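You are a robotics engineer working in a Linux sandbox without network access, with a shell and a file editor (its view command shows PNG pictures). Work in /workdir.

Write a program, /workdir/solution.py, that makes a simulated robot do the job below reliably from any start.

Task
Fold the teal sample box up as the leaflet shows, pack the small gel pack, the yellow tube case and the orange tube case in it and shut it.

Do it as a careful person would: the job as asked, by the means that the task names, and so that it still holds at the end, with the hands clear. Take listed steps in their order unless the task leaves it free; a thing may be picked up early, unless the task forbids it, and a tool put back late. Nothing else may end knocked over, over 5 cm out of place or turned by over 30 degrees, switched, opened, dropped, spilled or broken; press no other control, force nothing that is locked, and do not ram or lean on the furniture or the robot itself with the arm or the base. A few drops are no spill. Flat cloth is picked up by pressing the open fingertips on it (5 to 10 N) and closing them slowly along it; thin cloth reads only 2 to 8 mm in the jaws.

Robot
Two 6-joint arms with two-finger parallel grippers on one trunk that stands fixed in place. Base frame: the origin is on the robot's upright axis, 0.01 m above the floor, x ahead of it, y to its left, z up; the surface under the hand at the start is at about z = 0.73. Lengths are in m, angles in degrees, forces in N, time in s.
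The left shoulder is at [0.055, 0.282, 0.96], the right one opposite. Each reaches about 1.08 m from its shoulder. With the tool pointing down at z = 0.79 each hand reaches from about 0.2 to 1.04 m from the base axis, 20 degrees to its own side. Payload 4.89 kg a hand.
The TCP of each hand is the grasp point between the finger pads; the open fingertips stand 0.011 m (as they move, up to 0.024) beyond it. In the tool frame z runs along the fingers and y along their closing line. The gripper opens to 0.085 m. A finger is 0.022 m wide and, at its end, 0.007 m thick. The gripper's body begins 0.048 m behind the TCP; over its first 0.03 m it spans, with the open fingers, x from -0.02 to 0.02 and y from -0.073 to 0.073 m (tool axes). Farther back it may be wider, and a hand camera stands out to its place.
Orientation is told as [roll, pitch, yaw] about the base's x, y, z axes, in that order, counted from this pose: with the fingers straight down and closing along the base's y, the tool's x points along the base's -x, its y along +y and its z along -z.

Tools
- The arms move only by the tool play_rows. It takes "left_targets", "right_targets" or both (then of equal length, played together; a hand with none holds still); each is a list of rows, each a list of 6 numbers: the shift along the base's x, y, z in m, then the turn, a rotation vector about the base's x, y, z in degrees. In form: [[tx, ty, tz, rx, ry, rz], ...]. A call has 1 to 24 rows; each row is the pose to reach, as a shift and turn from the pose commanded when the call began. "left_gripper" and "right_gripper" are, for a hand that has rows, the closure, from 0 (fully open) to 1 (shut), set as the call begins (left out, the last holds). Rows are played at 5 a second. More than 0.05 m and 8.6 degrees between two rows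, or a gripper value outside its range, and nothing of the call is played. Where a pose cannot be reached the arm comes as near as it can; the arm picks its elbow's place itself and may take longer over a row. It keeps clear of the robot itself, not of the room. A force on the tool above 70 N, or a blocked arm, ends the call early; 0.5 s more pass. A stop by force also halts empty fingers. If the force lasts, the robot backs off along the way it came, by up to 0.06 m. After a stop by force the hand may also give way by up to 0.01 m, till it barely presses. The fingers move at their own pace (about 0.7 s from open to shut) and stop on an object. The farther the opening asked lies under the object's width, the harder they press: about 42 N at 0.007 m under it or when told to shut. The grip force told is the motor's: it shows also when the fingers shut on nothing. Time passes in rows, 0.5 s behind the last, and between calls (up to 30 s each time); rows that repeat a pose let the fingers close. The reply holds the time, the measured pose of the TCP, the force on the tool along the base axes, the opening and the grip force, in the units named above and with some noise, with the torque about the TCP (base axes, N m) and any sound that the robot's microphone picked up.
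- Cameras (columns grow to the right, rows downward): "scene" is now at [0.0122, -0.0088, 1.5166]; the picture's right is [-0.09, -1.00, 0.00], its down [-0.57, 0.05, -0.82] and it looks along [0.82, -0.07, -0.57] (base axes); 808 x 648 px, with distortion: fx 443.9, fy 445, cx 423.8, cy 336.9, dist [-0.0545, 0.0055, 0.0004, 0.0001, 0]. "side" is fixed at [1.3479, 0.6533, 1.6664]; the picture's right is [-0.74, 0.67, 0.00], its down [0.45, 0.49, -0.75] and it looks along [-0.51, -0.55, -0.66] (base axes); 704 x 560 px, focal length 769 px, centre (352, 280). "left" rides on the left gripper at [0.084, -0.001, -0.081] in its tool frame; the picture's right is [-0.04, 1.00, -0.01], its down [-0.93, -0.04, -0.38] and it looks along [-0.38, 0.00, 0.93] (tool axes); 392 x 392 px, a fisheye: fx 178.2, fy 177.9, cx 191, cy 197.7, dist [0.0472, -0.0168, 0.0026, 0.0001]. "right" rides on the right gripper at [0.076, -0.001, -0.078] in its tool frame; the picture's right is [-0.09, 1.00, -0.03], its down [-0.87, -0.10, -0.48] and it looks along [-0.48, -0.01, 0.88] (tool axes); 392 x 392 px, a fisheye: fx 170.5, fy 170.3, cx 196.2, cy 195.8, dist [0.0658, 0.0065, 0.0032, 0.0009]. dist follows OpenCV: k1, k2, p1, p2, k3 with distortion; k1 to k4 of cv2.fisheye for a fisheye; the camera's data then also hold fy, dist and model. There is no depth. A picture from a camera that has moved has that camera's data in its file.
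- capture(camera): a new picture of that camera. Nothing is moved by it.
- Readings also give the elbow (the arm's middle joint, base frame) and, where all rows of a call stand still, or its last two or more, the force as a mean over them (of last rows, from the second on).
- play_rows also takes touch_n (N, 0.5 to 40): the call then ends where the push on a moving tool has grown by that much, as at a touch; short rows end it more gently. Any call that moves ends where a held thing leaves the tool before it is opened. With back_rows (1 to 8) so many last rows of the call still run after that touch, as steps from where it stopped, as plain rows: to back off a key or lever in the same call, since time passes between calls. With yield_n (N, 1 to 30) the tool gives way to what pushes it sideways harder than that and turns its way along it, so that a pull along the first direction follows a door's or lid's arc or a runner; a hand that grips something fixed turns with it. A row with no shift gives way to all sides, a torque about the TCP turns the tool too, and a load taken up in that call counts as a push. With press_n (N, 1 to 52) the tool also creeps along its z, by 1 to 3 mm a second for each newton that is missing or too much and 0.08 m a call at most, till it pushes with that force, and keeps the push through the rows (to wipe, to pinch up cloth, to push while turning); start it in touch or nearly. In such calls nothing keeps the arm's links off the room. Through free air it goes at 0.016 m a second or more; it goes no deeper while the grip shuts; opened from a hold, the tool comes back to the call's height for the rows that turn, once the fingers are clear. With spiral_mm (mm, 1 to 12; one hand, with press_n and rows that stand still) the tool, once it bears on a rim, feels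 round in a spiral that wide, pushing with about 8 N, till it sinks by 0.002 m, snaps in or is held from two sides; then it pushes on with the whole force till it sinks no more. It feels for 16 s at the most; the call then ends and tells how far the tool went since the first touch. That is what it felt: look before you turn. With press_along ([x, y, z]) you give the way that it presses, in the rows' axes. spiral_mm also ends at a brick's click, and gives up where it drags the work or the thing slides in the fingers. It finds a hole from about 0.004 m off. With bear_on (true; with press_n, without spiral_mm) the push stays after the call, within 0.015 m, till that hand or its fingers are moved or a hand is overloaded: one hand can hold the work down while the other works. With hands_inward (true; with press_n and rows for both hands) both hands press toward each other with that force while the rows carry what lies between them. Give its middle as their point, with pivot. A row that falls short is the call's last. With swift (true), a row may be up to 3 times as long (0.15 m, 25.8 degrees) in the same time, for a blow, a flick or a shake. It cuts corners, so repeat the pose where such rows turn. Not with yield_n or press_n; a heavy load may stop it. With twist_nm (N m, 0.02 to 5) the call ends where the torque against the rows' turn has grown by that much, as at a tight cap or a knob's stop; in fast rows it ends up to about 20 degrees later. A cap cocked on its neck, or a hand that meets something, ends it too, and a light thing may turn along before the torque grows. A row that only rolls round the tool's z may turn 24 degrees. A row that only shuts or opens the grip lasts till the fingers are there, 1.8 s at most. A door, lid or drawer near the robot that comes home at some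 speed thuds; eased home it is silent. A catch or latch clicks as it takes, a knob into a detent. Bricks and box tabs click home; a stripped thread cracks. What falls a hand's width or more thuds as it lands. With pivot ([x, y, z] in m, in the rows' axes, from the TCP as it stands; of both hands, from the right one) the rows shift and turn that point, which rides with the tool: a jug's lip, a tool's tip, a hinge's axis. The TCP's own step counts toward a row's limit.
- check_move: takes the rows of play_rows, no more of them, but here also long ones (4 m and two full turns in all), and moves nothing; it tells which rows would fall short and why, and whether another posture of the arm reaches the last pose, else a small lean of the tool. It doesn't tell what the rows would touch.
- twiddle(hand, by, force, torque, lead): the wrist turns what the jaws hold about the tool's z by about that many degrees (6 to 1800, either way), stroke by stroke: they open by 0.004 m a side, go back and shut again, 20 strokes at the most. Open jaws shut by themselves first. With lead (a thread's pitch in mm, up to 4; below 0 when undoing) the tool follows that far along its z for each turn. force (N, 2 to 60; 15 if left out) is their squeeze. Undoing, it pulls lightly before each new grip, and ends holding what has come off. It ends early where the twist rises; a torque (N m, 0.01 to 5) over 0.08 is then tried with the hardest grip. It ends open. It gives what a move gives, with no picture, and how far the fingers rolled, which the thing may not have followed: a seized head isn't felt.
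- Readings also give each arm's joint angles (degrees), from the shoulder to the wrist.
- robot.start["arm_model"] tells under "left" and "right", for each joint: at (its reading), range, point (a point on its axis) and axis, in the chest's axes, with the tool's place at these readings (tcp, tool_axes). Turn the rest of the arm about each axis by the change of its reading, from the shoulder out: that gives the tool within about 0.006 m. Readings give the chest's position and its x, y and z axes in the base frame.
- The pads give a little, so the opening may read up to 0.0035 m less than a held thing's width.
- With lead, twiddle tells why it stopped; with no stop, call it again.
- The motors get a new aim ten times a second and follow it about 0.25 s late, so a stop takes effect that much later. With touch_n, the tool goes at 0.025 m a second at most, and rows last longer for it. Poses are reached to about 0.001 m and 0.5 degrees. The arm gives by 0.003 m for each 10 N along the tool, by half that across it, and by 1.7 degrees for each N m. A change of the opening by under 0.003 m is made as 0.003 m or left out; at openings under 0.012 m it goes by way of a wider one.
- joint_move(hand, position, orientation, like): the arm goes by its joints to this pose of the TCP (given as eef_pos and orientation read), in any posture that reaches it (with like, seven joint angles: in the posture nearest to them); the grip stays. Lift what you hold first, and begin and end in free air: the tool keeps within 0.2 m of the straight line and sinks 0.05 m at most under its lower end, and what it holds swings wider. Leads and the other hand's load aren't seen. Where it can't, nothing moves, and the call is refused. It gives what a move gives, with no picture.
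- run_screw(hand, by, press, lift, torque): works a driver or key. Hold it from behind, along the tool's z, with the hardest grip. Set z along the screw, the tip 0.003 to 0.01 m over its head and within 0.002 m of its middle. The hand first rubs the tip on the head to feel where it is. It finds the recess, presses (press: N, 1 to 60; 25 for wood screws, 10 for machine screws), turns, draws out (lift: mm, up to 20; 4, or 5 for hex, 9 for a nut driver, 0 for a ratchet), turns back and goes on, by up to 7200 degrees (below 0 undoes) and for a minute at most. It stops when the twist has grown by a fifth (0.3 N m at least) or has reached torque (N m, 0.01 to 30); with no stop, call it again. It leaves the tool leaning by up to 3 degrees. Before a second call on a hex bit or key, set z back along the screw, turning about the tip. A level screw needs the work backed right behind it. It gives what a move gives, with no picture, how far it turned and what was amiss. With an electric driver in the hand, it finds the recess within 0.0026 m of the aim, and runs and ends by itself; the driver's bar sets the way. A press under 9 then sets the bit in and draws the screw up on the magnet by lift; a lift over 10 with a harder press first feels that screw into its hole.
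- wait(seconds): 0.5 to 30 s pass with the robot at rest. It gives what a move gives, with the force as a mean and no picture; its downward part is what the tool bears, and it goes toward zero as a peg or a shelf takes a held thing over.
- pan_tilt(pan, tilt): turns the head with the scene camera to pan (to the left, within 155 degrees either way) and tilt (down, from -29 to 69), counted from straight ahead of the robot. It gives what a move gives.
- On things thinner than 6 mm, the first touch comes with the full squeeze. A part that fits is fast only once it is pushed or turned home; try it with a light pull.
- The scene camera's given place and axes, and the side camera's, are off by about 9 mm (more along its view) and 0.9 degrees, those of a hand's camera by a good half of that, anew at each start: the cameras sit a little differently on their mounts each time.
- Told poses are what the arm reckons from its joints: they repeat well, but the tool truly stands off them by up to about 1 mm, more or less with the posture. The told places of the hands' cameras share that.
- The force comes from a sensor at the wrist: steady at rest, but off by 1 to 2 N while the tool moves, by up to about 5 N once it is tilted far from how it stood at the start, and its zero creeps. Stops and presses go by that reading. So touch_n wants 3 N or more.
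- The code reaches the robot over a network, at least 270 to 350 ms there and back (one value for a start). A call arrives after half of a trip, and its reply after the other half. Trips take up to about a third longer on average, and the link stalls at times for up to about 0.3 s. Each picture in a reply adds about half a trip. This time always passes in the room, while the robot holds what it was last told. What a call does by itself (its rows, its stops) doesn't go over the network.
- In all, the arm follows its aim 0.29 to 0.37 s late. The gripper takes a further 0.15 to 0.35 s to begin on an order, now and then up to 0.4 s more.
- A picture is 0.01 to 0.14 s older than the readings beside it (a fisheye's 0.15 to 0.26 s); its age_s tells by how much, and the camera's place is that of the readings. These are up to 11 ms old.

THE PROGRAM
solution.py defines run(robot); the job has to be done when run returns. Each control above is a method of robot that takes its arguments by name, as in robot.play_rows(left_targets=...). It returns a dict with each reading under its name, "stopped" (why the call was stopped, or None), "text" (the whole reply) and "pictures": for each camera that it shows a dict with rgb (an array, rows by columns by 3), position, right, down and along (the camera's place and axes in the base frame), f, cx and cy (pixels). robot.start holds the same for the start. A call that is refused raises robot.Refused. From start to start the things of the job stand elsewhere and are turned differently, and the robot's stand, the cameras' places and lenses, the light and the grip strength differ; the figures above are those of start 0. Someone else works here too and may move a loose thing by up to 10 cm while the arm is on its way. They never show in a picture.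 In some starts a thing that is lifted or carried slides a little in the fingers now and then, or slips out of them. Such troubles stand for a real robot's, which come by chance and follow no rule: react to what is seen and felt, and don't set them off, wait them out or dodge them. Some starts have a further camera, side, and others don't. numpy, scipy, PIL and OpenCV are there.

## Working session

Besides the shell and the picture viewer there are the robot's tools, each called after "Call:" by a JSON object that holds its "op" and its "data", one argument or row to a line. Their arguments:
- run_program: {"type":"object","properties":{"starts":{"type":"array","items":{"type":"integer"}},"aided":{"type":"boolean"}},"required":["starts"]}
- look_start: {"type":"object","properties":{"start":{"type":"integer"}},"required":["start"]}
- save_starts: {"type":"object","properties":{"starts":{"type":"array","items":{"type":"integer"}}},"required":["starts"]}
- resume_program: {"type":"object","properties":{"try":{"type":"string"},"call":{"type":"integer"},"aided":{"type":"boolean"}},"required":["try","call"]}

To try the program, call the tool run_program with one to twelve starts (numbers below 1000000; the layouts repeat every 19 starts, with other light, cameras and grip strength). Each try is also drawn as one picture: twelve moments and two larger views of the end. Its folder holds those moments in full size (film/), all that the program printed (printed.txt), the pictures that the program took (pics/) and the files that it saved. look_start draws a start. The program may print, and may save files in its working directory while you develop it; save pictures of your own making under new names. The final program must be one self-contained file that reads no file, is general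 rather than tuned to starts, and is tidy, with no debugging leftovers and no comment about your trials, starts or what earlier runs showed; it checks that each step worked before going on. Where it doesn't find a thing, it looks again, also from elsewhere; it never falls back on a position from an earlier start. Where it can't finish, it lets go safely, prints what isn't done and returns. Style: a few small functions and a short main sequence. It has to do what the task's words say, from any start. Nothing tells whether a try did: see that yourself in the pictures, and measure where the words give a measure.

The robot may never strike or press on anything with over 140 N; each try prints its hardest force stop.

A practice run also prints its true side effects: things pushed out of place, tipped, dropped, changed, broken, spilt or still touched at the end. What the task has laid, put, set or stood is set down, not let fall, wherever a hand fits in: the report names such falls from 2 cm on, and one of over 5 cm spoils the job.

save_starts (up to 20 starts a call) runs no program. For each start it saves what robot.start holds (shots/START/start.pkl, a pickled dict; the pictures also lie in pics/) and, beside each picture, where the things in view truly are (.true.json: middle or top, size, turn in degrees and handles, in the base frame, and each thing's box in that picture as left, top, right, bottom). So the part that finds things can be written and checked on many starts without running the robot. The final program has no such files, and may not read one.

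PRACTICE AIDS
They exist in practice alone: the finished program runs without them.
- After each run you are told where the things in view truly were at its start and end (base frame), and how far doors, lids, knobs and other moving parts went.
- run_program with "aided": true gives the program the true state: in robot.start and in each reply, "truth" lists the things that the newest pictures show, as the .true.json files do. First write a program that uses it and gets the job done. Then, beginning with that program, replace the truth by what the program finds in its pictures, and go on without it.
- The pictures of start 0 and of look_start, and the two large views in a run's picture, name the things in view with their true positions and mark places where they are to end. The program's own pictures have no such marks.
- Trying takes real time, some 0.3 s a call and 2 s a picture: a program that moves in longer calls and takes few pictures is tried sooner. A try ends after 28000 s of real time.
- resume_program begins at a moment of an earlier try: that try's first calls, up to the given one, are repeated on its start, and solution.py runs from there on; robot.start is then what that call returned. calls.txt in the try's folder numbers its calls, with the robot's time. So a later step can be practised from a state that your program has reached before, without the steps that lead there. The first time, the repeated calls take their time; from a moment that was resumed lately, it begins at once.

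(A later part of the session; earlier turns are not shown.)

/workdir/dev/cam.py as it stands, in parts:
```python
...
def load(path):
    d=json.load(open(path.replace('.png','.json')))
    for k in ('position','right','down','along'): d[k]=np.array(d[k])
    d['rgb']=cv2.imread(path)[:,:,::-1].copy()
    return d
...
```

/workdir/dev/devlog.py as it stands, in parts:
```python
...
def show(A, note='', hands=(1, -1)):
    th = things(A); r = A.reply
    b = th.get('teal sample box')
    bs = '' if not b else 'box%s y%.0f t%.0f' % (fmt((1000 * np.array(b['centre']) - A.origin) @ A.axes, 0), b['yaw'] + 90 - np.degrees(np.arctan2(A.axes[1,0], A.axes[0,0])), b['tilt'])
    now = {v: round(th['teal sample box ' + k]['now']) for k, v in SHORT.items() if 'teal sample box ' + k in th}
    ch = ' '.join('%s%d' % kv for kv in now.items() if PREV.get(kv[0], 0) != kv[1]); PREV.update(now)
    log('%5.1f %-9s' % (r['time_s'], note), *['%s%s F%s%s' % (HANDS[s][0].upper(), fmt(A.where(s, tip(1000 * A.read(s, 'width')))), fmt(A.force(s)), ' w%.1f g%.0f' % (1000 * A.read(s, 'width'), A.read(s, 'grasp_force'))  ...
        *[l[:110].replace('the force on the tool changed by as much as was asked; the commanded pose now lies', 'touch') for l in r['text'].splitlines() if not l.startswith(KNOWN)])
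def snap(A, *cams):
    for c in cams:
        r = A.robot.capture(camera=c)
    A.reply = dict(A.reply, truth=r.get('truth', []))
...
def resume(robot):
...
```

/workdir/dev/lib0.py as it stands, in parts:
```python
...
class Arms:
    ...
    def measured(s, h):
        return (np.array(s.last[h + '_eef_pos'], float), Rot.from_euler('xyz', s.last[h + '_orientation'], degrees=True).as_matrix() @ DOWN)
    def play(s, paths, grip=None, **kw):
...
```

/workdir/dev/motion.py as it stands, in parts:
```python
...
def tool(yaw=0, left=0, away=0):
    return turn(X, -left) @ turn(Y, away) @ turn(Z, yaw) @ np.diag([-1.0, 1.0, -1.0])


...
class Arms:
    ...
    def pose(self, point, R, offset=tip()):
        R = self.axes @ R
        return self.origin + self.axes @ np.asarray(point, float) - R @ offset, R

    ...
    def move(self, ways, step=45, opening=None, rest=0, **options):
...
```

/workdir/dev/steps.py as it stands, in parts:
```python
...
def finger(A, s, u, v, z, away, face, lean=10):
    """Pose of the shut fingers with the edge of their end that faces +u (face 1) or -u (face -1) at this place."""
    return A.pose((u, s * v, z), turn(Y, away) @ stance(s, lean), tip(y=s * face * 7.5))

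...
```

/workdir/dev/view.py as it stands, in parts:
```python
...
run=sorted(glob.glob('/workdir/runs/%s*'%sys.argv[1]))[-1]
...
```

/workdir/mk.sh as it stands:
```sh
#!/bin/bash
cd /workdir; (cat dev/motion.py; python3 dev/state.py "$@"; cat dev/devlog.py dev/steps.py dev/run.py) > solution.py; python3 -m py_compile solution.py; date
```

```bash
cd /workdir && cat dev/motion.py dev/devlog.py dev/steps.py dev/run.py
```

```text
import numpy as np
import cv2
from scipy.spatial.transform import Rotation

HANDS = {1: "left", -1: "right"}
X, Y, Z = np.eye(3)


def vec(*numbers):
    return np.array(numbers, float)


def turn(axis, degrees):
    return Rotation.from_rotvec(np.radians(degrees) * np.asarray(axis, float)).as_matrix()


def tool(yaw=0, left=0, away=0):
    return turn(X, -left) @ turn(Y, away) @ turn(Z, yaw) @ np.diag([-1.0, 1.0, -1.0])


def tip(opening=0, x=0, y=0):
    return vec(x, y, np.sqrt(57.5 ** 2 - (opening / 2 - 5.5) ** 2) - 33.2)


class Trouble(Exception):
    pass


class Arms:
    def __init__(self, robot):
        self.robot, self.reply = robot, robot.start
        self.aim = {s: self.measured(s) for s in HANDS}
        self.origin, self.axes = np.zeros(3), np.eye(3)

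    def read(self, s, what):
        return np.array(self.reply[f"{HANDS[s]}_{what}"], float)

    def measured(self, s):
        angles = self.read(s, "orientation")
        return 1000 * self.read(s, "eef_pos"), Rotation.from_euler("xyz", angles, degrees=True).as_matrix() @ tool()

    def pose(self, point, R, offset=tip()):
        R = self.axes @ R
        return self.origin + self.axes @ np.asarray(point, float) - R @ offset, R

    def where(self, s, offset=tip()):
        p, R = self.measured(s)
        return (p + R @ offset - self.origin) @ self.axes

    def force(self, s):
        return self.read(s, "ft_force") @ self.axes

    def rows(self, s, poses, step):
        out, (p0, R0) = [], self.aim[s]
        for pose in poses:
            p, R = pose[:2]
            spin = Rotation.from_matrix(R @ R0.T).as_rotvec(degrees=True)
            n = int(max(np.linalg.norm(p - p0) / (pose[2] if len(pose) > 2 else step), np.linalg.norm(spin) / 8.4)) + 1
            out += [(p0 + (p - p0) * k / n, turn(spin, k / n) @ R0) for k in range(1, n + 1)]
            p0, R0 = p, R
        return out

    def move(self, ways, step=45, opening=None, rest=0, **options):
        ways = {s: self.rows(s, poses, step) for s, poses in ways.items()}
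        count = max(map(len, ways.values())) + rest
        ways = {s: way + way[-1:] * (count - len(way)) for s, way in ways.items()}
        for first in range(0, count, 24):
            call = dict(options)
            for s, way in ways.items():
                p0, R0 = self.aim[s]
                call[HANDS[s] + "_targets"] = [
                    np.r_[(p - p0) / 1000, Rotation.from_matrix(R @ R0.T).as_rotvec(degrees=True)].tolist()
                    for p, R in way[first:first + 24]]
                if opening is not None and first == 0:
                    call[HANDS[s] + "_gripper"] = float(1 - opening / 85)
            self.reply = self.robot.play_rows(**call)
            short = "out of reach" in self.reply["text"]
            for s, way in ways.items():
                astray = short or self.reply["stopped"] or "press_n" in options
                self.aim[s] = self.measured(s) if astray else way[first:first + 24][-1]
            if short:
                raise Trouble(" ".join(l for l in self.reply["text"].splitlines() if "reach" in l))
            if self.reply["stopped"]:
                return True
        return False


LOG = open('log.txt', 'w')
def log(*a):
    print(*a, file=LOG, flush=True)
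SHORT = {'left side':'LS','right side':'RS','left front ear':'LFE','right front ear':'RFE','left back ear':'LBE','right back ear':'RBE','front wall':'FW','wall top':'WT','inner wall':'IW','back wall':'BW','lid':'LID','left lid wing':'LW','right lid wing':'RW','lid flap':'FL'}
BASEPTS = {('', 'centre'):(0,0),(' left side','pivot'):(0,91.5),(' right side','pivot'):(0,-91.5),(' front wall','pivot'):(-61.5,0),(' back wall','pivot'):(61.5,0)}
LIDPTS = {(' lid','centre'):(163.4,0),(' lid','pivot'):(106.5,0),(' lid flap','pivot'):(220,0),(' left lid wing','pivot'):(163.4,87),(' right lid wing','pivot'):(163.4,-87)}
KNOWN = ('time_s','left_','right_','chest','head pan','left joints','right joints')
def things(A):
    return {t['name']: t for t in A.reply.get('truth', [])}
def true_frame(A, pts=BASEPTS):
    th = things(A)
    ks = [k for k in pts if 'teal sample box' + k[0] in th]
    a = np.array([[*pts[k], 1.5] for k in ks]); b = 1000 * np.array([th['teal sample box' + k[0]][k[1]] for k in ks])
    P, Q = a - a.mean(0), b - b.mean(0)
    yaw = np.degrees(np.arctan2((P[:,0]*Q[:,1]-P[:,1]*Q[:,0]).sum(), (P[:,:2]*Q[:,:2]).sum())) if len(ks) > 1 else th['teal sample box']['yaw'] + 90
    return b.mean(0) - turn(Z, yaw) @ a.mean(0), turn(Z, yaw)
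def fmt(v, d=1):
    return '(' + ' '.join('%.*f' % (d, x) for x in v) + ')'
PREV = {}
def show(A, note='', hands=(1, -1)):
    th = things(A); r = A.reply
    b = th.get('teal sample box')
    bs = '' if not b else 'box%s y%.0f t%.0f' % (fmt((1000 * np.array(b['centre']) - A.origin) @ A.axes, 0), b['yaw'] + 90 - np.degrees(np.arctan2(A.axes[1,0], A.axes[0,0])), b['tilt'])
    now = {v: round(th['teal sample box ' + k]['now']) for k, v in SHORT.items() if 'teal sample box ' + k in th}
    ch = ' '.join('%s%d' % kv for kv in now.items() if PREV.get(kv[0], 0) != kv[1]); PREV.update(now)
    log('%5.1f %-9s' % (r['time_s'], note), *['%s%s F%s%s' % (HANDS[s][0].upper(), fmt(A.where(s, tip(1000 * A.read(s, 'width')))), fmt(A.force(s)), ' w%.1f g%.0f' % (1000 * A.read(s, 'width'), A.read(s, 'grasp_force')) if A.read(s, 'width') > 0.0005 else '') for s in hands], bs, ch,
        *[l[:110].replace('the force on the tool changed by as much as was asked; the commanded pose now lies', 'touch') for l in r['text'].splitlines() if not l.startswith(KNOWN)])
def snap(A, *cams):
    for c in cams:
        r = A.robot.capture(camera=c)
    A.reply = dict(A.reply, truth=r.get('truth', []))
def release(A, s):
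    p, R = A.aim[s]
    A.move({s: [(2 * p - loaded(s, (p, R), 35)[0], R, 9), (p + 40 * Z, R)]}, rest=2)
    A.aim[s] = A.measured(s)
import json
AIMS = open('aims.txt', 'w')
_move = Arms.move
def _logged(A, *a, **k):
    try:
        return _move(A, *a, **k)
    finally:
        print(json.dumps([A.reply['time_s'], [x.tolist() for s in HANDS for x in A.aim[s][:2]] + [A.origin.tolist(), A.axes.tolist()]]), file=AIMS, flush=True)
Arms.move = _logged
def resume(robot):
    A = Arms(robot)
    if STATE:
        v = [np.array(x) for x in STATE]
        A.aim, A.origin, A.axes = {1: (v[0], v[1]), -1: (v[2], v[3])}, v[4], v[5]
    else:
        snap(A, 'scene')
        A.origin, A.axes = true_frame(A)
    return A


def stance(s, lean=0, away=0):
    return tool(-90 * s, lean * s, away)

def hold_pose(A, s, u, v, z, away=0):
    return A.pose((u, v, z), turn(Y, away) @ stance(s, 18), tip(x=11, y=7.5 * s * np.sign(away)))

def press(A, s, newtons):
    A.move({s: [A.aim[s]]}, rest=3, press_n=newtons, press_along=[0, 0, -1], bear_on=True)

def loaded(s, pose, newtons):
    p, R = pose
    out = (p - vec(60, 420 * s, 0)) * (1, 1, 0)
    return p - newtons * (0.11 * out / np.linalg.norm(out) + 0.47 * Z), R

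def hold(A, s, u, v, newtons=35, other=None, away=0):
    down = hold_pose(A, s, u, v, 3, away)
    A.move({s: [hold_pose(A, s, u, v, 60, away), (*hold_pose(A, s, u, v, 12, away), 25), (*down, 5), (*loaded(s, down, newtons), 7)], **({-s: other} if other else {})})
    show(A, 'hold')

def rise(A, s, z):
    p, R = A.aim[s]
    return vec(p[0], p[1], A.origin[2] + z + 24), R, 25

def drag(A, origin, axes):
    A.move({s: [hold_pose(A, s, 20, 122 * s, 40), (*hold_pose(A, s, 20, 122 * s, 8), 20), (*hold_pose(A, s, 20, 122 * s, -1), 4)] for s in HANDS}, opening=0)
    show(A, 'press')
    A.origin, A.axes = origin, axes
    A.move({s: [hold_pose(A, s, 20, 122 * s, -1)] for s in HANDS}, step=12)
    show(A, 'dragged')
    A.move({s: [rise(A, s, 30)] for s in HANDS})

def cs(a):
    return np.cos(np.radians(a)), np.sin(np.radians(a))

def fold_side(A, s):
    R, corner = stance(s), tip(x=-11)
    at = lambda out, z: A.pose((0, s * (91.5 + out), z), R, corner)
    arc = lambda a, r: at(r * cs(a)[0], 0.2 + r * cs(a)[1])
    def push(a):
        c, n = cs(a)
        return at(45 * c + 1.5 * n, 45 * n - 10) if a < 90 else at(35 * c + 1.5 * n, 1.5 + 35 * n - 1.5 * c)
    A.move({s: [at(51, 60), (*at(51, 8), 25), (*at(51, -2), 5), (*at(39, -2), 4)]})
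    show(A, 'edge', [s])
    A.move({s: [arc(a, 39) for a in (2, 8, 16, 26, 36, 47, 58)]})
    show(A, '58', [s])
    A.move({s: [at(38, 30), at(50, 22), at(50, 8)]})
    show(A, 'off', [s])
    A.move({s: [push(a) for a in (25, 40, 55, 70, 90, 110, 130, 145, 158)]}, rest=15)
    A.reply = A.robot.wait(seconds=4)
    show(A, 'over', [s])
    A.move({s: [push(120), push(95), at(30, 35)]})
    show(A, 'free', [s])

def fold_ear(A, s, e, end=165):
    R = stance(s)
    r = 38 if e < 0 else 34
    def at(a):
        c, n = cs(a)
        z = np.interp(a, (40, 100, 130, 170), (8, 24, 24, 12))
        off = 1.5 + 11 * abs(c) + 9 * abs(n)
        return A.pose((e * (58 + r * c + off * n), s * (95 - r * n + off * c), z), R)
    out = lambda z: A.pose((e * (58 + r), s * 135, z), R)
    A.move({s: [out(40), out(8)] + [at(a) for a in (-10, 10, 30, 50, 70, 90)]})
    show(A, 'ear90', [s])
    A.move({s: [at(a) for a in np.linspace(90, end, 5)[1:]]}, rest=3)
    show(A, 'earover', [s])
    A.move({s: [A.pose((e * 25, s * 58, 25), R), A.pose((e * 25, s * 62, 65), R), A.pose((0, s * 135, 60), R)]}, step=35)
    show(A, 'free', [s])

def chain(a, b, r):
    """Point on the inner wall's outer face, r from its crease, with the front wall at a and the roll at b."""
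    d = lambda t: vec(-cs(t)[0], 0, cs(t)[1])
    return vec(-61.5, 0, 1.5) + 45 * d(a) + 7 * d(a + b / 2) + r * d(a + b) + 1.5 * d(a + b - 90)

def lift_front(A, s):
    R, corner = tool(), tip(x=-11)
    at = lambda out, z: A.pose((-61.5 - out, s * 12, z), R, corner)
    arc = lambda a, r: at(r * cs(a)[0], 0.2 + r * cs(a)[1])
    A.move({s: [at(104, 60), (*at(104, 8), 25), (*at(104, -2), 5), (*at(89, -2), 4)]})
    show(A, 'edge', [s])
    A.move({s: [arc(a, 89) for a in (1, 4, 8, 13, 19, 26, 34, 42, 50, 58)]})
    show(A, '58', [s])
    A.move({s: [at(70, 74), at(100, 60)]})
    show(A, 'off', [s])

def finger(A, s, u, v, z, away, face, lean=10):
    """Pose of the shut fingers with the edge of their end that faces +u (face 1) or -u (face -1) at this place."""
    return A.pose((u, s * v, z), turn(Y, away) @ stance(s, lean), tip(y=s * face * 7.5))

def side_pose(A, s, v, z):
    return A.pose((15, s * v, z), tool(-179 * s))

def grip_side(A, s):
    R = tool(180)
    A.move({s: [side_pose(A, s, 60, 80), A.pose((15, s * 97, 65), R), (*A.pose((15, s * 97, 8), R), 25)]}, opening=40)
    A.move({s: [(*A.pose((15, s * 91.5, 6), R), 3)]}, opening=0, rest=3)
    show(A, 'gripped', [s])

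def roll(A, s):
    at = lambda p: finger(A, s, p[0], 0, p[2], -8, 1)
    A.move({s: [at((-165, 0, 60)), (*at((-165, 0, 9)), 20)]})
    A.move({s: [at(chain(a, min(20, 2 * (a - 15)), 44) - 19 * Z) for a in (17, 25, 35, 45, 55, 65, 75, 85)]})
    show(A, 'up')
    A.move({s: [at(chain(a, 10, 44) - 19 * Z) for a in (70, 55, 42)]})
    show(A, 'rest', [s])
    release(A, -s)
    grip_side(A, -s)
    A.move({s: [at(chain(a, 15, 44) - 19 * Z) for a in (55, 70, 85)]})
    show(A, 'up')
    for b in (35, 55, 75, 90):
        A.move({s: [at(chain(90, b, 26))]})
        show(A, 'b%d' % b, [s])
    for b, r, away in ((0, 22, 0), (15, 24, 5), (30, 26, 10), (45, 28, 15), (60, 30, 15), (75, 32, 15), (85, 33, 15), (92, 33, 15), (100, 33, 15)):
        c, n = cs(b)
        A.move({s: [finger(A, s, -54.5 + r * c + 1.5 * n, 0, 46.5 - r * n + 1.5 * c, away, -1)]})
        show(A, 'iw%d' % b, [s])
        if np.linalg.norm(A.force(s)) > 25: return

def pinch_front(A, s):
    R = stance(s, 12)
    A.move({s: [A.aim[s]]}, opening=25, rest=1)
    A.move({s: [A.pose((15, s * 91.5, 70), tool(180)), A.pose((-38, s * 50, 70), R)]})
    A.move({s: [A.aim[s], A.aim[s], (*A.pose((-38, s * 45, 6), R), 25)]}, opening=62)
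    show(A, 'down')
    for w in (44, 30, 22, 15, 8, 0, 30):
        A.move({s: [A.pose((-63 + max(w, 10) / 2, s * 45, 10), R)]}, opening=w, rest=3)
        show(A, 'w%d' % w, [s])
        if w == 30: A.move({-s: [finger(A, -s, -10, 10, 50, 15, -1)]})


def run(robot):
    A = resume(robot)
    A.move({1: [A.aim[1]]}, opening=40, rest=3)
    show(A, 'open')
    A.move({1: [A.pose((15, 91.5, 70), tool(180))]})
    show(A, 'up')
    A.move({1: [finger(A, 1, -80, 100, 70, -8, 1, 18), finger(A, 1, -80, 30, 15, -8, 1, 18), (*finger(A, 1, -63, 12, 10, -8, 1, 18), 8)]})
    show(A, 'backed')
    s = -1
    for u, z in ((-38, 22), (-42, 18), (-45, 18), (-50, 18), (-55, 18), (-60, 18), (-65, 18), (-70, 18), (-75, 18), (-80, 18), (-85, 18), (-45, 18), (-30, 30)):
        A.move({s: [finger(A, s, u, 0, z, 15, -1, 18)]})
        show(A, 'u%d' % u, [s])
    snap(A, 'scene', 'right', 'side')
    show(A)
```

View /workdir/start0/pics/000_scene.png

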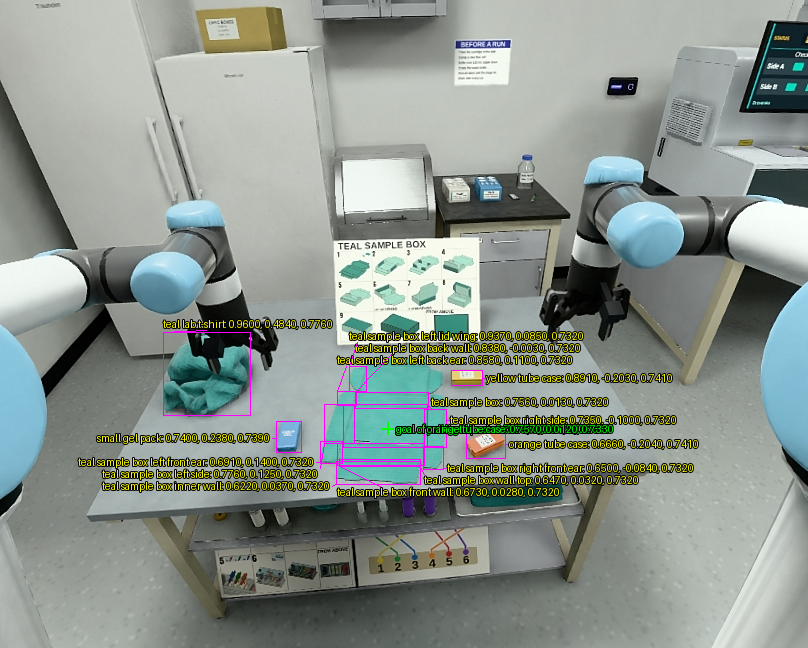

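```bash
cd /workdir && for r in 023 024 025 026 027; do echo == $r; cat runs/${r}_start0/log.txt; done; python3 - <<'E'
import json
t=json.load(open('shots/0/pics/000_scene.true.json'))
t=t if isinstance(t,list) else t.get('things',t)
for x in t: print(x)
E
```

```text
== 023
117.7 up        L(39.8 3.1 5.5) F(3.0 -2.4 28.2) R(-63.0 0.4 76.1) F(-3.1 0.9 -0.5) box(0 0 1) y0 t0 LS74 RS74 LFE91 RFE91 LBE92 RBE89 FW90 WT10 IW6
119.3 rest      R(-135.4 0.4 50.7) F(-0.7 0.6 0.1) box(0 0 1) y0 t0 LFE72 RFE72 FW45 WT4 IW2
127.4 gripped   L(15.6 91.8 6.3) F(-0.1 1.0 0.3) w2.9 g36 box(2 1 1) y0 t0 LS90 LFE86 RFE71 FW44
129.1 up        L(15.9 91.7 6.4) F(0.7 -0.4 2.6) w2.9 g37 R(-66.7 0.6 76.2) F(-3.4 1.3 0.1) box(3 -0 1) y0 t0 LFE90 RFE89 FW89 WT6 IW3
130.3 b35       R(-53.6 0.2 74.4) F(-5.6 -1.2 -0.2) box(4 1 1) y1 t0 RFE93 FW91 WT14 IW9
131.5 b55       R(-45.8 0.3 69.7) F(-5.2 -0.2 4.2) box(4 1 1) y1 t0 RS76 RFE96 WT26 IW13
132.8 b75       R(-38.8 0.4 63.3) F(-3.4 1.0 6.5) box(4 1 1) y1 t0 RS78 RFE100 WT45
134.0 b90       R(-36.2 0.3 56.1) F(-2.4 0.6 7.3) box(3 -0 1) y1 t0 RS84 RFE101 WT64 IW12
135.2 iw0       R(-24.5 0.3 49.9) F(-2.4 0.8 4.5) box(3 -0 1) y0 t0 RS88 RFE98 WT81 IW10
136.4 iw15      R(-23.0 0.7 43.6) F(-2.0 -0.0 4.2) box(3 -0 1) y0 t0 RS90 RFE94 WT92 IW9
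137.7 iw30      R(-22.5 0.7 37.1) F(-1.6 -0.2 6.2) box(2 1 1) y0 t0 RFE93 WT98 IW14
138.9 iw45      R(-24.7 0.7 29.1) F(-0.2 0.7 6.0) box(2 1 1) y0 t0 RFE91 WT99 IW28
140.2 iw60      R(-28.2 0.5 23.1) F(1.5 0.6 5.9) box(1 0 1) y0 t0 RFE90 WT98 IW41
141.6 iw75      R(-34.1 0.6 17.8) F(4.3 0.3 5.5) box(0 0 1) y-1 t0 FW90 IW55
142.8 iw85      R(-37.2 0.8 17.1) F(9.3 0.2 8.5) box(-2 0 1) y-1 t0 IW58
144.0 iw92      R(-40.4 0.6 17.1) F(11.1 0.2 9.1) box(-4 -1 1) y-2 t0 FW89 IW61
145.2 iw100     R(-43.7 1.3 17.2) F(15.2 2.1 8.2) box(-7 -1 1) y-3 t0 WT97
145.2           L(11.0 90.0 6.0) F(-13.2 -3.5 6.5) w3.6 g37 R(-43.7 1.3 17.2) F(15.2 2.1 8.2) box(-8 -1 1) y-3 t0 
== 024
143.4 u-43      R(-35.7 0.2 17.5) F(4.5 -0.6 3.8) box(-1 0 1) y-0 t0 LS90 RS90 LFE90 RFE90 LBE92 RBE89 FW90 WT98 IW56
144.6 u-46      R(-38.6 0.1 17.3) F(6.3 1.8 0.8) box(-3 -0 1) y-1 t0 FW89 WT97 IW61
145.9 u-49      R(-40.8 -0.3 17.3) F(9.1 2.7 -0.9) box(-4 -1 1) y-1 t0 
147.2 u-51      R(-42.5 -0.2 18.1) F(11.2 2.6 -1.0) box(-6 -0 1) y-2 t0 IW62
148.5 u-53      R(-43.5 0.5 18.1) F(12.2 1.6 0.2) box(-7 -0 1) y-2 t0 
149.8 u-55      R(-44.9 0.5 18.5) F(13.8 2.7 -0.4) box(-8 -0 1) y-3 t0 
151.0 u-57      R(-46.7 0.1 18.9) F(14.6 4.6 0.0) box(-10 -1 1) y-4 t0 
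152.2 u-60      R(-49.1 0.7 19.1) F(16.4 4.8 0.6) box(-12 -1 1) y-5 t0 
153.4 u-63      R(-51.7 1.0 19.6) F(16.9 5.0 0.3) box(-14 -1 1) y-6 t0 
154.6 u-45      R(-39.0 -0.7 18.9) F(2.4 -1.6 3.1) box(-3 1 1) y-1 t0 FW88 WT96 IW59
155.8 u-30      R(-26.2 0.2 24.4) F(0.0 -0.4 0.7) box(0 0 1) y-0 t0 LFE89 RFE89 FW87 WT88 IW49
155.8           L(14.1 92.1 6.1) F(-1.8 1.7 0.1) w3.2 g37 R(-26.2 0.2 24.4) F(0.0 -0.4 0.7) box(0 0 1) y-0 t0 WT87
== 025
144.1 free      R(-45.5 -14.6 66.2) F(0.5 0.3 0.3) box(1 0 1) y1 t0 LS90 RS86 LFE87 RFE84 LBE92 RBE89 FW50 WT56 IW26
149.7 down      R(-45.1 -14.6 11.7) F(1.2 0.7 3.9) w64.8 g1 box(1 0 1) y1 t0 RFE87 FW0 WT103 IW53
153.2 w44       R(-43.7 -15.2 8.6) F(1.2 0.3 3.5) w45.6 g0 box(3 -1 1) y1 t0 LFE94 RFE94 FW4 WT114 IW52
155.0 w30       R(-50.7 -14.6 6.8) F(1.9 -0.0 2.8) w30.4 g0 box(-5 -0 1) y-0 t0 LS89 LFE98 RFE98 FW7 WT121
156.8 w22       R(-54.9 -15.4 6.5) F(2.0 0.4 2.2) w22.1 g0 box(-15 -1 1) y-0 t0 LS88 RS85 LFE100 RFE99 FW8 WT124 IW51
158.7 w15       R(-59.1 -15.4 6.0) F(1.9 0.6 3.4) w14.9 g0 box(-15 -1 1) y-0 t0 LS87
160.5 w8        R(-60.9 -15.5 5.5) F(1.8 0.2 3.2) w7.9 g0 box(-12 -2 1) y-0 t0 RFE100 WT125
162.7 w0        R(-61.9 -15.8 5.3) F(-0.5 -0.6 2.0) box(-10 -2 1) y-0 t0 
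164.6 w30       R(-51.7 -15.1 5.6) F(-1.6 0.1 1.4) w30.0 g0 box(-16 -1 1) y-0 t0 LS86 RS84 LFE101 IW50
164.6           L(14.8 91.9 6.8) F(-0.6 0.3 0.2) w30.0 g0 R(-51.7 -15.1 5.6) F(-1.6 0.1 1.4) w30.0 g0 box(-16 -1 1) y-0 t0 
== 026
148.7 down      L(-37.2 46.2 15.5) F(-3.4 -0.1 7.7) w66.8 g5 R(-28.5 0.5 25.8) F(0.5 -0.5 0.2) box(6 -7 1) y-12 t0 LS90 RS90 LFE90 RFE90 LBE92 RBE89 FW91 WT97 IW49
150.5 w44       L(-38.6 45.8 16.0) F(0.3 0.3 5.0) w55.9 g17 box(7 -8 1) y-12 t1 WT96 IW60 BW1
153.1 w30       L(-45.9 45.4 15.1) F(0.6 0.3 4.4) w49.9 g15 box(-2 -9 1) y-13 t0 FW90 WT91 IW67 BW0
158.8 w22       L(-51.1 44.9 12.6) F(0.1 0.7 4.0) w35.2 g16 box(-26 -4 1) y-10 t0 FW89 WT90 IW61
160.6 w15       L(-54.0 45.1 12.8) F(2.9 -0.2 4.8) w35.2 g15 box(-28 -4 1) y-10 t0 FW88 IW62
162.4 w8        L(-56.3 45.1 12.6) F(2.6 -0.3 5.3) w35.2 g15 box(-30 -4 1) y-10 t0 WT91
169.0 w0        L(-56.4 45.1 12.6) F(2.4 -0.0 4.9) w35.2 g14 box(-30 -4 1) y-10 t0 
170.9 w30       L(-47.4 45.0 13.7) F(-2.6 -1.1 7.2) w35.2 g5 box(-27 -5 1) y-10 t0 FW90 WT89 IW46
172.2           L(-46.7 45.4 15.1) F(-0.8 0.4 10.1) w33.6 g3 R(-4.7 -10.3 45.4) F(-0.3 -0.1 -1.0) box(-27 -5 1) y-10 t1 RS89 LFE89 RFE89 FW87 WT87 IW56
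== 027
142.3 open      L(12.6 91.9 7.6) F(-0.8 -0.1 -0.1) w40.0 g0 R(-26.8 0.7 28.5) F(-0.1 0.9 4.8) box(-1 0 1) y0 t0 LS90 RS90 LFE90 RFE90 LBE92 RBE89 FW91 WT98 IW28
143.7 up        L(13.2 94.6 57.6) F(-1.9 3.8 -33.2) w37.9 g0 R(-21.0 2.9 43.8) F(0.1 -2.7 34.0) box(-2 1 1) y0 t0 LFE89 RFE89 FW85 WT86 IW19
149.5 backed    L(-70.9 11.8 12.4) F(-3.1 2.0 3.7) w45.1 g2 R(-27.7 -0.0 25.6) F(2.4 -1.5 -0.6) box(-12 -42 1) y0 t0 LFE88 RFE88 LBE90 FW71 WT83 IW30
150.7 u-38      R(-30.1 0.3 17.8) F(4.1 0.9 0.9) box(-13 -44 1) y0 t0 WT82 IW32
151.9 u-42      R(-32.9 -0.8 15.0) F(9.8 -1.0 2.7) box(-16 -45 1) y-2 t0 FW72 WT78 IW37
153.2 u-45      R(-34.4 -1.4 15.0) F(12.6 -2.6 0.5) box(-19 -46 1) y-4 t0 IW38
155.2 u-50      R(-37.8 -2.4 14.6) F(17.0 -4.5 -1.9) box(-23 -48 1) y-5 t0 WT76 IW40
156.4 u-55      R(-40.5 -2.8 14.0) F(25.4 -4.9 -3.8) box(-27 -49 1) y-6 t0 WT74 IW44
157.6 u-60      R(-43.2 -3.3 14.1) F(31.6 -7.0 -4.2) box(-30 -51 3) y-8 t1 WT71 IW47
158.9 u-65      R(-46.4 -4.6 13.8) F(33.6 -10.3 -6.3) box(-34 -53 5) y-10 t3 LFE89 RFE89 FW73 WT64 IW57 BW-1
160.1 u-70      R(-53.0 -5.7 13.7) F(30.9 -12.6 -0.4) box(-37 -56 12) y-13 t7 FW76 WT25 IW101
162.1 u-75      R(-56.7 -5.4 15.3) F(32.8 -14.5 -0.7) box(-41 -58 15) y-15 t10 FW77 WT9 IW116
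163.3 u-80      R(-59.4 -5.9 15.8) F(37.4 -15.6 -3.4) box(-44 -59 15) y-17 t11 WT4 IW119
164.7 u-85      R(-62.2 -6.6 16.0) F(46.1 -15.2 -4.4) box(-48 -60 16) y-18 t11 LS89 WT1 IW122
166.5 u-45      R(-38.8 0.5 12.6) F(1.3 0.7 -1.6) box(-16 -46 2) y-2 t1 LS90 LFE88 RFE88 FW71 WT31 IW93 BW0
168.4 u-30      R(-24.5 -0.4 24.5) F(-1.4 -0.4 -1.3) box(-13 -44 3) y0 t1 
168.4           L(-70.4 11.4 12.6) F(-0.2 -1.8 4.1) w46.0 g5 R(-24.5 -0.4 24.5) F(-1.4 -0.4 -1.3) box(-13 -44 3) y0 t1 
{'name': 'teal sample box', 'centre': [0.756, 0.013, 0.732], 'size': [0.183, 0.123, 0.003], 'yaw': -100.0, 'tilt': 0, 'foot_top_z': [0.73, 0.733], 'box': [343, 404, 427, 447]}
{'name': 'small gel pack', 'centre': [0.74, 0.238, 0.739], 'corners': [[0.779, 0.216, 0.739], [0.78, 0.259, 0.739], [0.7, 0.26, 0.731], [0.699, 0.217, 0.731]], 'top_z': 0.748, 'box': [276, 421, 301, 452]}
{'name': 'teal sample box inside', 'top': [0.757, 0.012, 0.733], 'size': [0.156, 0.086], 'yaw': -100.0}
{'name': 'yellow tube case', 'centre': [0.891, -0.203, 0.741], 'size': [0.037, 0.08, 0.021], 'yaw': -7.0, 'tilt': 0, 'foot_top_z': [0.73, 0.751], 'box': [451, 370, 482, 385]}
{'name': 'orange tube case', 'centre': [0.666, -0.204, 0.741], 'size': [0.037, 0.08, 0.021], 'yaw': -158.0, 'tilt': 0, 'foot_top_z': [0.73, 0.751], 'box': [466, 429, 505, 458]}
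{'name': 'teal sample box left front ear', 'centre': [0.691, 0.14, 0.732], 'handles': [[0.667, 0.135, 0.732]], 'moves': 'turns', 'axis': [0.18, 0.98, 0.0], 'pivot': [0.719, 0.136, 0.732], 'now': -0.0, 'shut_open': [90.0, 0.0], 'box': [320, 441, 342, 463]}
{'name': 'teal sample box left side', 'centre': [0.776, 0.125, 0.732], 'moves': 'turns', 'axis': [0.98, -0.18, 0.0], 'pivot': [0.772, 0.103, 0.732], 'now': 0.0, 'shut_open': [90.0, 0.0], 'box': [324, 404, 354, 443]}
{'name': 'teal sample box wall top', 'centre': [0.647, 0.032, 0.732], 'moves': 'turns', 'axis': [0.18, 0.98, 0.0], 'pivot': [0.651, 0.032, 0.732], 'now': -0.0, 'shut_open': [90.0, 0.0], 'box': [339, 459, 420, 466]}
{'name': 'teal sample box inner wall', 'centre': [0.622, 0.037, 0.732], 'handles': [[0.608, 0.04, 0.732]], 'moves': 'turns', 'axis': [0.18, 0.98, 0.0], 'pivot': [0.644, 0.033, 0.732], 'now': 0.0, 'shut_open': [90.0, 0.0], 'box': [336, 461, 420, 484]}
{'name': 'teal sample box front wall', 'centre': [0.673, 0.028, 0.732], 'moves': 'turns', 'axis': [0.18, 0.98, 0.0], 'pivot': [0.695, 0.024, 0.732], 'now': -0.0, 'shut_open': [90.0, 0.0], 'box': [337, 443, 424, 465]}
{'name': 'teal sample box left back ear', 'centre': [0.858, 0.11, 0.732], 'handles': [[0.875, 0.097, 0.732]], 'moves': 'turns', 'axis': [-0.18, -0.98, 0.0], 'pivot': [0.833, 0.115, 0.732], 'now': 0.0, 'shut_open': [90.0, 0.0], 'box': [337, 391, 356, 405]}
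{'name': 'teal sample box back wall', 'centre': [0.838, -0.003, 0.732], 'moves': 'turns', 'axis': [-0.18, -0.98, 0.0], 'pivot': [0.816, 0.001, 0.732], 'now': -0.0, 'shut_open': [90.0, 0.0], 'box': [355, 392, 428, 408]}
{'name': 'teal sample box right front ear', 'centre': [0.65, -0.084, 0.732], 'handles': [[0.629, -0.076, 0.732]], 'moves': 'turns', 'axis': [0.18, 0.98, 0.0], 'pivot': [0.678, -0.09, 0.732], 'now': -0.0, 'shut_open': [90.0, 0.0], 'box': [423, 446, 443, 469]}
{'name': 'teal sample box left lid wing', 'centre': [0.937, 0.085, 0.732], 'handles': [[0.95, 0.095, 0.732]], 'moves': 'turns', 'axis': [0.98, -0.18, 0.0], 'pivot': [0.932, 0.069, 0.732], 'now': 0.0, 'shut_open': [90.0, 0.0], 'box': [349, 366, 366, 391]}
{'name': 'teal sample box right side', 'centre': [0.735, -0.1, 0.732], 'moves': 'turns', 'axis': [-0.98, 0.18, 0.0], 'pivot': [0.739, -0.077, 0.732], 'now': 0.0, 'shut_open': [90.0, 0.0], 'box': [424, 409, 446, 447]}
{'name': 'teal lab t-shirt', 'centre': [0.96, 0.484, 0.776], 'corners': [[1.062, 0.579, 0.745], [0.866, 0.566, 0.735], [0.842, 0.44, 0.739], [1.045, 0.396, 0.799]], 'top_z': 0.871, 'own_corners': [[1.002, 0.582, 0.732], [0.984, 0.551, 0.732], [0.921, 0.582, 0.761], [0.934, 0.58, 0.734]], 'lies_open': 0.12, 'neck': [0.938, 0.426, 0.809], 'box': [163, 332, 250, 415]}
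```

```bash
cd /workdir && cat dev/view.py dev/cam.py dev/state.py; tail -15 runs/023_start0/calls.txt; ls runs/023_start0 runs/023_start0/pics runs/024_start0/pics runs/025_start0/pics
```

```text
import sys, glob
sys.path.insert(0,'/workdir/dev')
import cam, numpy as np
from PIL import Image
# usage: view.py run cam[:index] ... ; crops scene/side pictures round a point
run=sorted(glob.glob('/workdir/runs/%s*'%sys.argv[1]))[-1]
P=np.array([[0.70,0.015,0.76]])
tiles=[]
for spec in sys.argv[2:]:
    if spec.startswith('@'):
        P=np.array([[float(x) for x in spec[1:].split(',')]]); continue
    name,_,i=spec.partition(':')
    f=sorted(glob.glob(run+'/pics/*_%s.png'%name))[int(i or -1)]
    a=Image.open(f).convert('RGB')
    if name in('scene','side'):
        x,y=cam.project(cam.load(f),P)[0].astype(int); r=130 if name=='side' else 95
        a=a.crop((x-r,y-r,x+r,y+r))
    tiles.append(a.resize((620,620),Image.LANCZOS))
n=min(len(tiles),2 if len(tiles)<=4 else 3); sz=620 if len(tiles)<=2 else 500
M=Image.new('RGB',(sz*n,sz*((len(tiles)+n-1)//n)))
for k,t in enumerate(tiles): M.paste(t.resize((sz,sz),Image.LANCZOS),(sz*(k%n),sz*(k//n)))
M.save('/workdir/tmp/a.png')
import numpy as np, cv2, json
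def load(path):
    d=json.load(open(path.replace('.png','.json')))
    for k in ('position','right','down','along'): d[k]=np.array(d[k])
    d['rgb']=cv2.imread(path)[:,:,::-1].copy()
    return d
def project(c,P):
    P=np.asarray(P,float); d=P-c['position']
    x,y,z=d@c['right'],d@c['down'],d@c['along']
    k=c.get('dist'); m=c.get('model')
    if m=='fisheye':
        r=np.hypot(x,y)+1e-12; t=np.arctan2(r,z); t2=t*t
        s=t*(1+t2*(k[0]+t2*(k[1]+t2*(k[2]+t2*k[3]))))/r
        u,v=x*s,y*s
    else:
        u,v=x/z,y/z
        if k is not None:
            r2=u*u+v*v; s=1+r2*(k[0]+r2*(k[1]+r2*k[4]))
            u,v=u*s+2*k[2]*u*v+k[3]*(r2+2*u*u), v*s+k[2]*(r2+2*v*v)+2*k[3]*u*v
    return np.stack([c['f']*u+c['cx'],c.get('fy',c['f'])*v+c['cy']],-1)
def rect(c,o,a,b,na,nb,interp=cv2.INTER_CUBIC):
    j,i=np.meshgrid(np.arange(na),np.arange(nb))
    P=np.asarray(o)+j[...,None]*np.asarray(a)+i[...,None]*np.asarray(b)
    uv=project(c,P).astype(np.float32)
    return cv2.remap(c['rgb'],uv[...,0],uv[...,1],interp)
import sys, glob, json
st=None
if len(sys.argv)>2:
    run=sorted(glob.glob('/workdir/runs/%s*'%sys.argv[1]))[-1]
    t=float(sys.argv[2])
    calls=[l.split() for l in open(run+'/calls.txt')]
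    c=min(calls,key=lambda c:abs(float(c[1])-t))
    try:
        rows=[json.loads(l) for l in open(run+'/aims.txt')]
        r=min(rows,key=lambda r:abs(r[0]-t))
        if abs(r[0]-t)<0.2: st=r[1]
    except FileNotFoundError: pass
    print(run,'call',c[0],'state',st is not None,file=sys.stderr)
print('STATE =',repr(st))
51 131.5 s play_rows
52 132.8 s play_rows
53 134.0 s play_rows
54 135.2 s play_rows
55 136.4 s play_rows
56 137.7 s play_rows
57 138.9 s play_rows
58 140.2 s play_rows
59 141.6 s play_rows
60 142.8 s play_rows
61 144.0 s play_rows
62 145.2 s play_rows
63 145.6 s capture
64 146.2 s capture
65 146.7 s capture
runs/023_start0:
calls.txt
film
film.png
log.txt
pics
printed.txt
solution.py

runs/023_start0/pics:
062_scene.json
062_scene.png
087_scene.json
087_scene.png
088_right.json
088_right.png
089_side.json
089_side.png

runs/024_start0/pics:
085_scene.json
085_scene.png
098_scene.json
098_scene.png
099_right.json
099_right.png
100_side.json
100_side.png

runs/025_start0/pics:
086_scene.json
086_scene.png
100_scene.json
100_scene.png
101_right.json
101_right.png
102_side.json
102_side.png
```

```bash
cd /workdir && cat > dev/dry.py <<'E'
"""Dry run of solution.py: hand-to-hand clearance, lowest hand point and wrist reach per call."""
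import sys, os, pickle, numpy as np, importlib.util
from scipy.spatial.transform import Rotation as Ro
os.chdir('/workdir/tmp')
T0=np.diag([-1.,1,-1])
def spheres(w):
    h=w/2; S=[]
    for sg in (1,-1):
        for d,y,r in ((6,h+2,7),(18,h+3,9),(32,h+5,11),(50,h*.8+17,15),(68,h*.5+32,17),(88,h*.25+45,19),(110,36,20)):
            S.append((0,sg*y,24-d,r))
    S+=[(0,0,24-95,24),(0,0,24-125,38),(0,0,24-155,40),(0,0,24-195,46),(0,0,24-245,58),(0,0,24-290,58),(84,0,-92,24),(65,0,-120,20)]
    return np.array(S,float)
class Refused(Exception): pass
class Mock:
    Refused=Refused
    def __init__(s,start):
        s.start=start; s.t=0; s.n=0
        s.p={h:(1000*np.array(start[h+'_eef_pos']),Ro.from_euler('xyz',start[h+'_orientation'],degrees=True).as_matrix()@T0) for h in('left','right')}
        s.w={h:1000*start[h+'_width'] for h in s.p}
    def reply(s):
        r=dict(s.start,time_s=s.t,stopped=None,text='')
        for h,(p,R) in s.p.items():
            r[h+'_eef_pos']=p/1000; r[h+'_orientation']=Ro.from_matrix(R@T0.T).as_euler('xyz',degrees=True); r[h+'_width']=s.w[h]/1000
        return r
    def play_rows(s,**k):
        p0=dict(s.p); n=max(len(k.get(h+'_targets',[])) for h in p0); best=1e9; reach={h:0 for h in p0}
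        w0=dict(s.w)
        for h in p0:
            if h+'_gripper' in k: s.w[h]=85*(1-k[h+'_gripper'])
        for i in range(n):
            for h in p0:
                if h+'_targets' in k:
                    r=np.array(k[h+'_targets'][i]); s.p[h]=(p0[h][0]+1000*r[:3],Ro.from_rotvec(r[3:],degrees=True).as_matrix()@p0[h][1])
            C={}
            for h,(p,R) in s.p.items():
                S=spheres(max(s.w[h],w0[h]) if i<5 else s.w[h]); C[h]=(p+S[:,:3]@R.T,S[:,3])
                reach[h]=max(reach[h],np.linalg.norm((p-255*R[:,2]-[60,420 if h=='left' else -420,0])[:2]))
            D=np.linalg.norm(C['left'][0][:,None]-C['right'][0],axis=2)-C['left'][1][:,None]-C['right'][1]
            if D.min()<best: best=D.min(); who=np.unravel_index(D.argmin(),D.shape); row=i
        s.t+=n/5+.9; s.n+=1
        if best<LIMIT or max(reach.values())>900: print('call %d t%.0f rows %d: clear %.0f at row %d spheres %s reach %.0f %.0f'%(s.n,s.t,n,best,row,tuple(map(int,who)),reach['left'],reach['right']), [f.function for f in __import__('inspect').stack()[2:6] if f.function not in('_logged','move')][:2])
        return s.reply()
    def capture(s,camera): return s.start
    def wait(s,seconds): s.t+=seconds; return s.reply()
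    def pan_tilt(s,**k): return s.reply()
LIMIT=float(os.environ.get('LIMIT',25))
spec=importlib.util.spec_from_file_location('sol','/workdir/solution.py'); m=importlib.util.module_from_spec(spec); spec.loader.exec_module(m)
start=pickle.load(open('/workdir/shots/%s/start.pkl'%(sys.argv[1] if len(sys.argv)>1 else 0),'rb'))
import json
start['truth']=json.load(open('/workdir/shots/0/pics/000_scene.true.json'))
R=Mock(start)
if getattr(m,'STATE',None):
    v=[np.array(x) for x in m.STATE]; R.p={'left':(v[0],v[1]),'right':(v[2],v[3])}; R.w={'left':0,'right':0}; R.start=R.reply()
m.run(R); print('calls',R.n,'time %.0f'%R.t)
E
head -c 600 runs/027_start0/aims.txt; tail -22 runs/027_start0/calls.txt | head -8; cat runs/023_start0/printed.txt | head; python3 dev/view.py 023 scene right side
```

```text
[142.3, [[707.8, 105.30000000000001, 760.5], [[0.9974028034422594, -0.07149744433268604, 0.008704202399772773], [-0.07149472192908626, -0.9974407829309441, -0.0006239249860121991], [0.008726535498373935, 5.421010862427522e-20, -0.9999619230641713]], [667.8, 12.5, 782.4], [[-0.11158480052303282, -0.9638141047617619, -0.24209750877387834], [-0.9793672249294618, 0.06535084677071196, 0.19123050373911446], [-0.16848937956500257, 0.2584407829438575, -0.9512201063293216]], [688.6, 14.6, 730.5], [[0.9974392926776111, 0.07151823140141825, 0.0], [-0.07151823140141825, 0.9974392926776111, 0.0], [0.0, 0.056 137.7 s play_rows
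57 138.9 s play_rows
58 139.3 s capture
59 142.3 s play_rows
60 143.7 s play_rows
61 149.5 s play_rows
62 150.7 s play_rows
63 151.9 s play_rows
```

View /workdir/tmp/a.png

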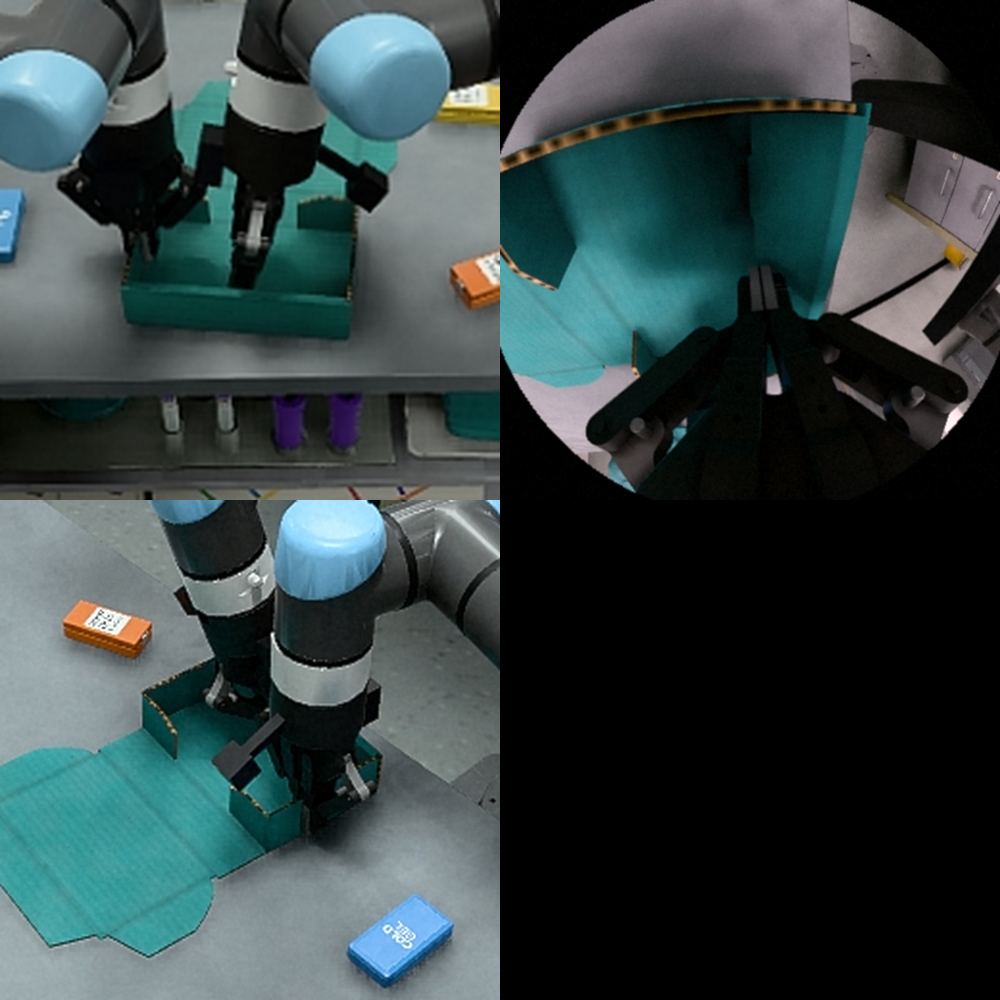

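```bash
cd /workdir && sed -i 's/(84,0,-92,24),(65,0,-120,20)\]/(84,0,-92,24),(65,0,-120,20),(-40,0,-140,20)]/' dev/dry.py && cat > dev/run.py <<'E'


def run(robot):
    A = resume(robot)
    s = -1
    A.move({s: [finger(A, s, -33.6, 0, 26, 15, -1, 22)]})
    A.move({1: [A.aim[1]]}, opening=20, rest=3)
    show(A, 'open')
    A.move({1: [A.pose((15, 91.5, 58), tool(180, 8))]})
    show(A, 'up')
    A.move({1: [A.pose((-20, 105, 70), tool(-150, 12)), finger(A, 1, -80, 90, 70, -8, 1, 22), finger(A, 1, -80, 20, 15, -8, 1, 22), (*finger(A, 1, -63, 5, 12, -8, 1, 22), 8)]}, opening=0)
    show(A, 'backed')
    for u, z in ((-38, 22), (-42, 18), (-46, 17), (-50, 17), (-55, 18), (-60, 19), (-65, 20), (-70, 21), (-75, 22), (-80, 22), (-85, 22), (-45, 18), (-30, 30)):
        A.move({s: [finger(A, s, u, 0, z, 15, -1, 22)]})
        show(A, 'u%d' % u)
    snap(A, 'scene', 'right', 'side')
    show(A)
E
./mk.sh 027 142.3; python3 dev/dry.py; ./mk.sh
```

```text
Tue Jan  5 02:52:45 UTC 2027
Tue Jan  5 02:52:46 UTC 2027/workdir/runs/027_start0 call 59 state True
Traceback (most recent call last):
  File "/workdir/dev/dry.py", line 54, in <module>
    m.run(R); print('calls',R.n,'time %.0f'%R.t)
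    ~~~~~^^^
  File "/workdir/solution.py", line 279, in run
    show(A, 'open')
    ~~~~^^^^^^^^^^^
  File "/workdir/solution.py", line 109, in show
    th = things(A); r = A.reply
  File "/workdir/solution.py", line 97, in things
    return {t['name']: t for t in A.reply.get('truth', [])}
            ~^^^^^^^^
TypeError: string indices must be integers, not 'str'
```

```bash
cd /workdir && sed -i "s#^start\['truth'\]=.*#start['truth']=[v for v in json.load(open('/workdir/shots/%s/pics/000_scene.true.json'%(sys.argv[1] if len(sys.argv)>1 else 0))).values() if isinstance(v,list)][0]#" dev/dry.py && ./mk.sh 027 142.3; python3 dev/dry.py; ./mk.sh
```

```text
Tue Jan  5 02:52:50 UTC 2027
call 4 t9 rows 17: clear 20 at row 16 spheres (4, 3) reach 699 738 ['run', '<module>']
call 5 t10 rows 1: clear 19 at row 0 spheres (4, 3) reach 604 734 ['run', '<module>']
call 6 t11 rows 1: clear 18 at row 0 spheres (3, 3) reach 604 731 ['run', '<module>']
call 7 t12 rows 1: clear 16 at row 0 spheres (3, 3) reach 604 728 ['run', '<module>']
call 8 t13 rows 1: clear 14 at row 0 spheres (0, 0) reach 604 724 ['run', '<module>']
call 9 t14 rows 1: clear 10 at row 0 spheres (0, 0) reach 604 720 ['run', '<module>']
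call 10 t15 rows 1: clear 6 at row 0 spheres (0, 0) reach 604 716 ['run', '<module>']
call 11 t16 rows 1: clear 2 at row 0 spheres (0, 0) reach 604 711 ['run', '<module>']
call 12 t17 rows 1: clear -0 at row 0 spheres (1, 0) reach 604 707 ['run', '<module>']
call 13 t18 rows 1: clear -2 at row 0 spheres (1, 0) reach 604 703 ['run', '<module>']
call 14 t20 rows 1: clear -2 at row 0 spheres (8, 0) reach 604 699 ['run', '<module>']
call 15 t21 rows 1: clear -2 at row 0 spheres (8, 7) reach 604 694 ['run', '<module>']
call 16 t22 rows 1: clear 16 at row 0 spheres (3, 3) reach 604 728 ['run', '<module>']
call 17 t23 rows 1: clear 21 at row 0 spheres (4, 3) reach 604 741 ['run', '<module>']
calls 17 time 23
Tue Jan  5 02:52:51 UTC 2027/workdir/runs/027_start0 call 59 state True
```

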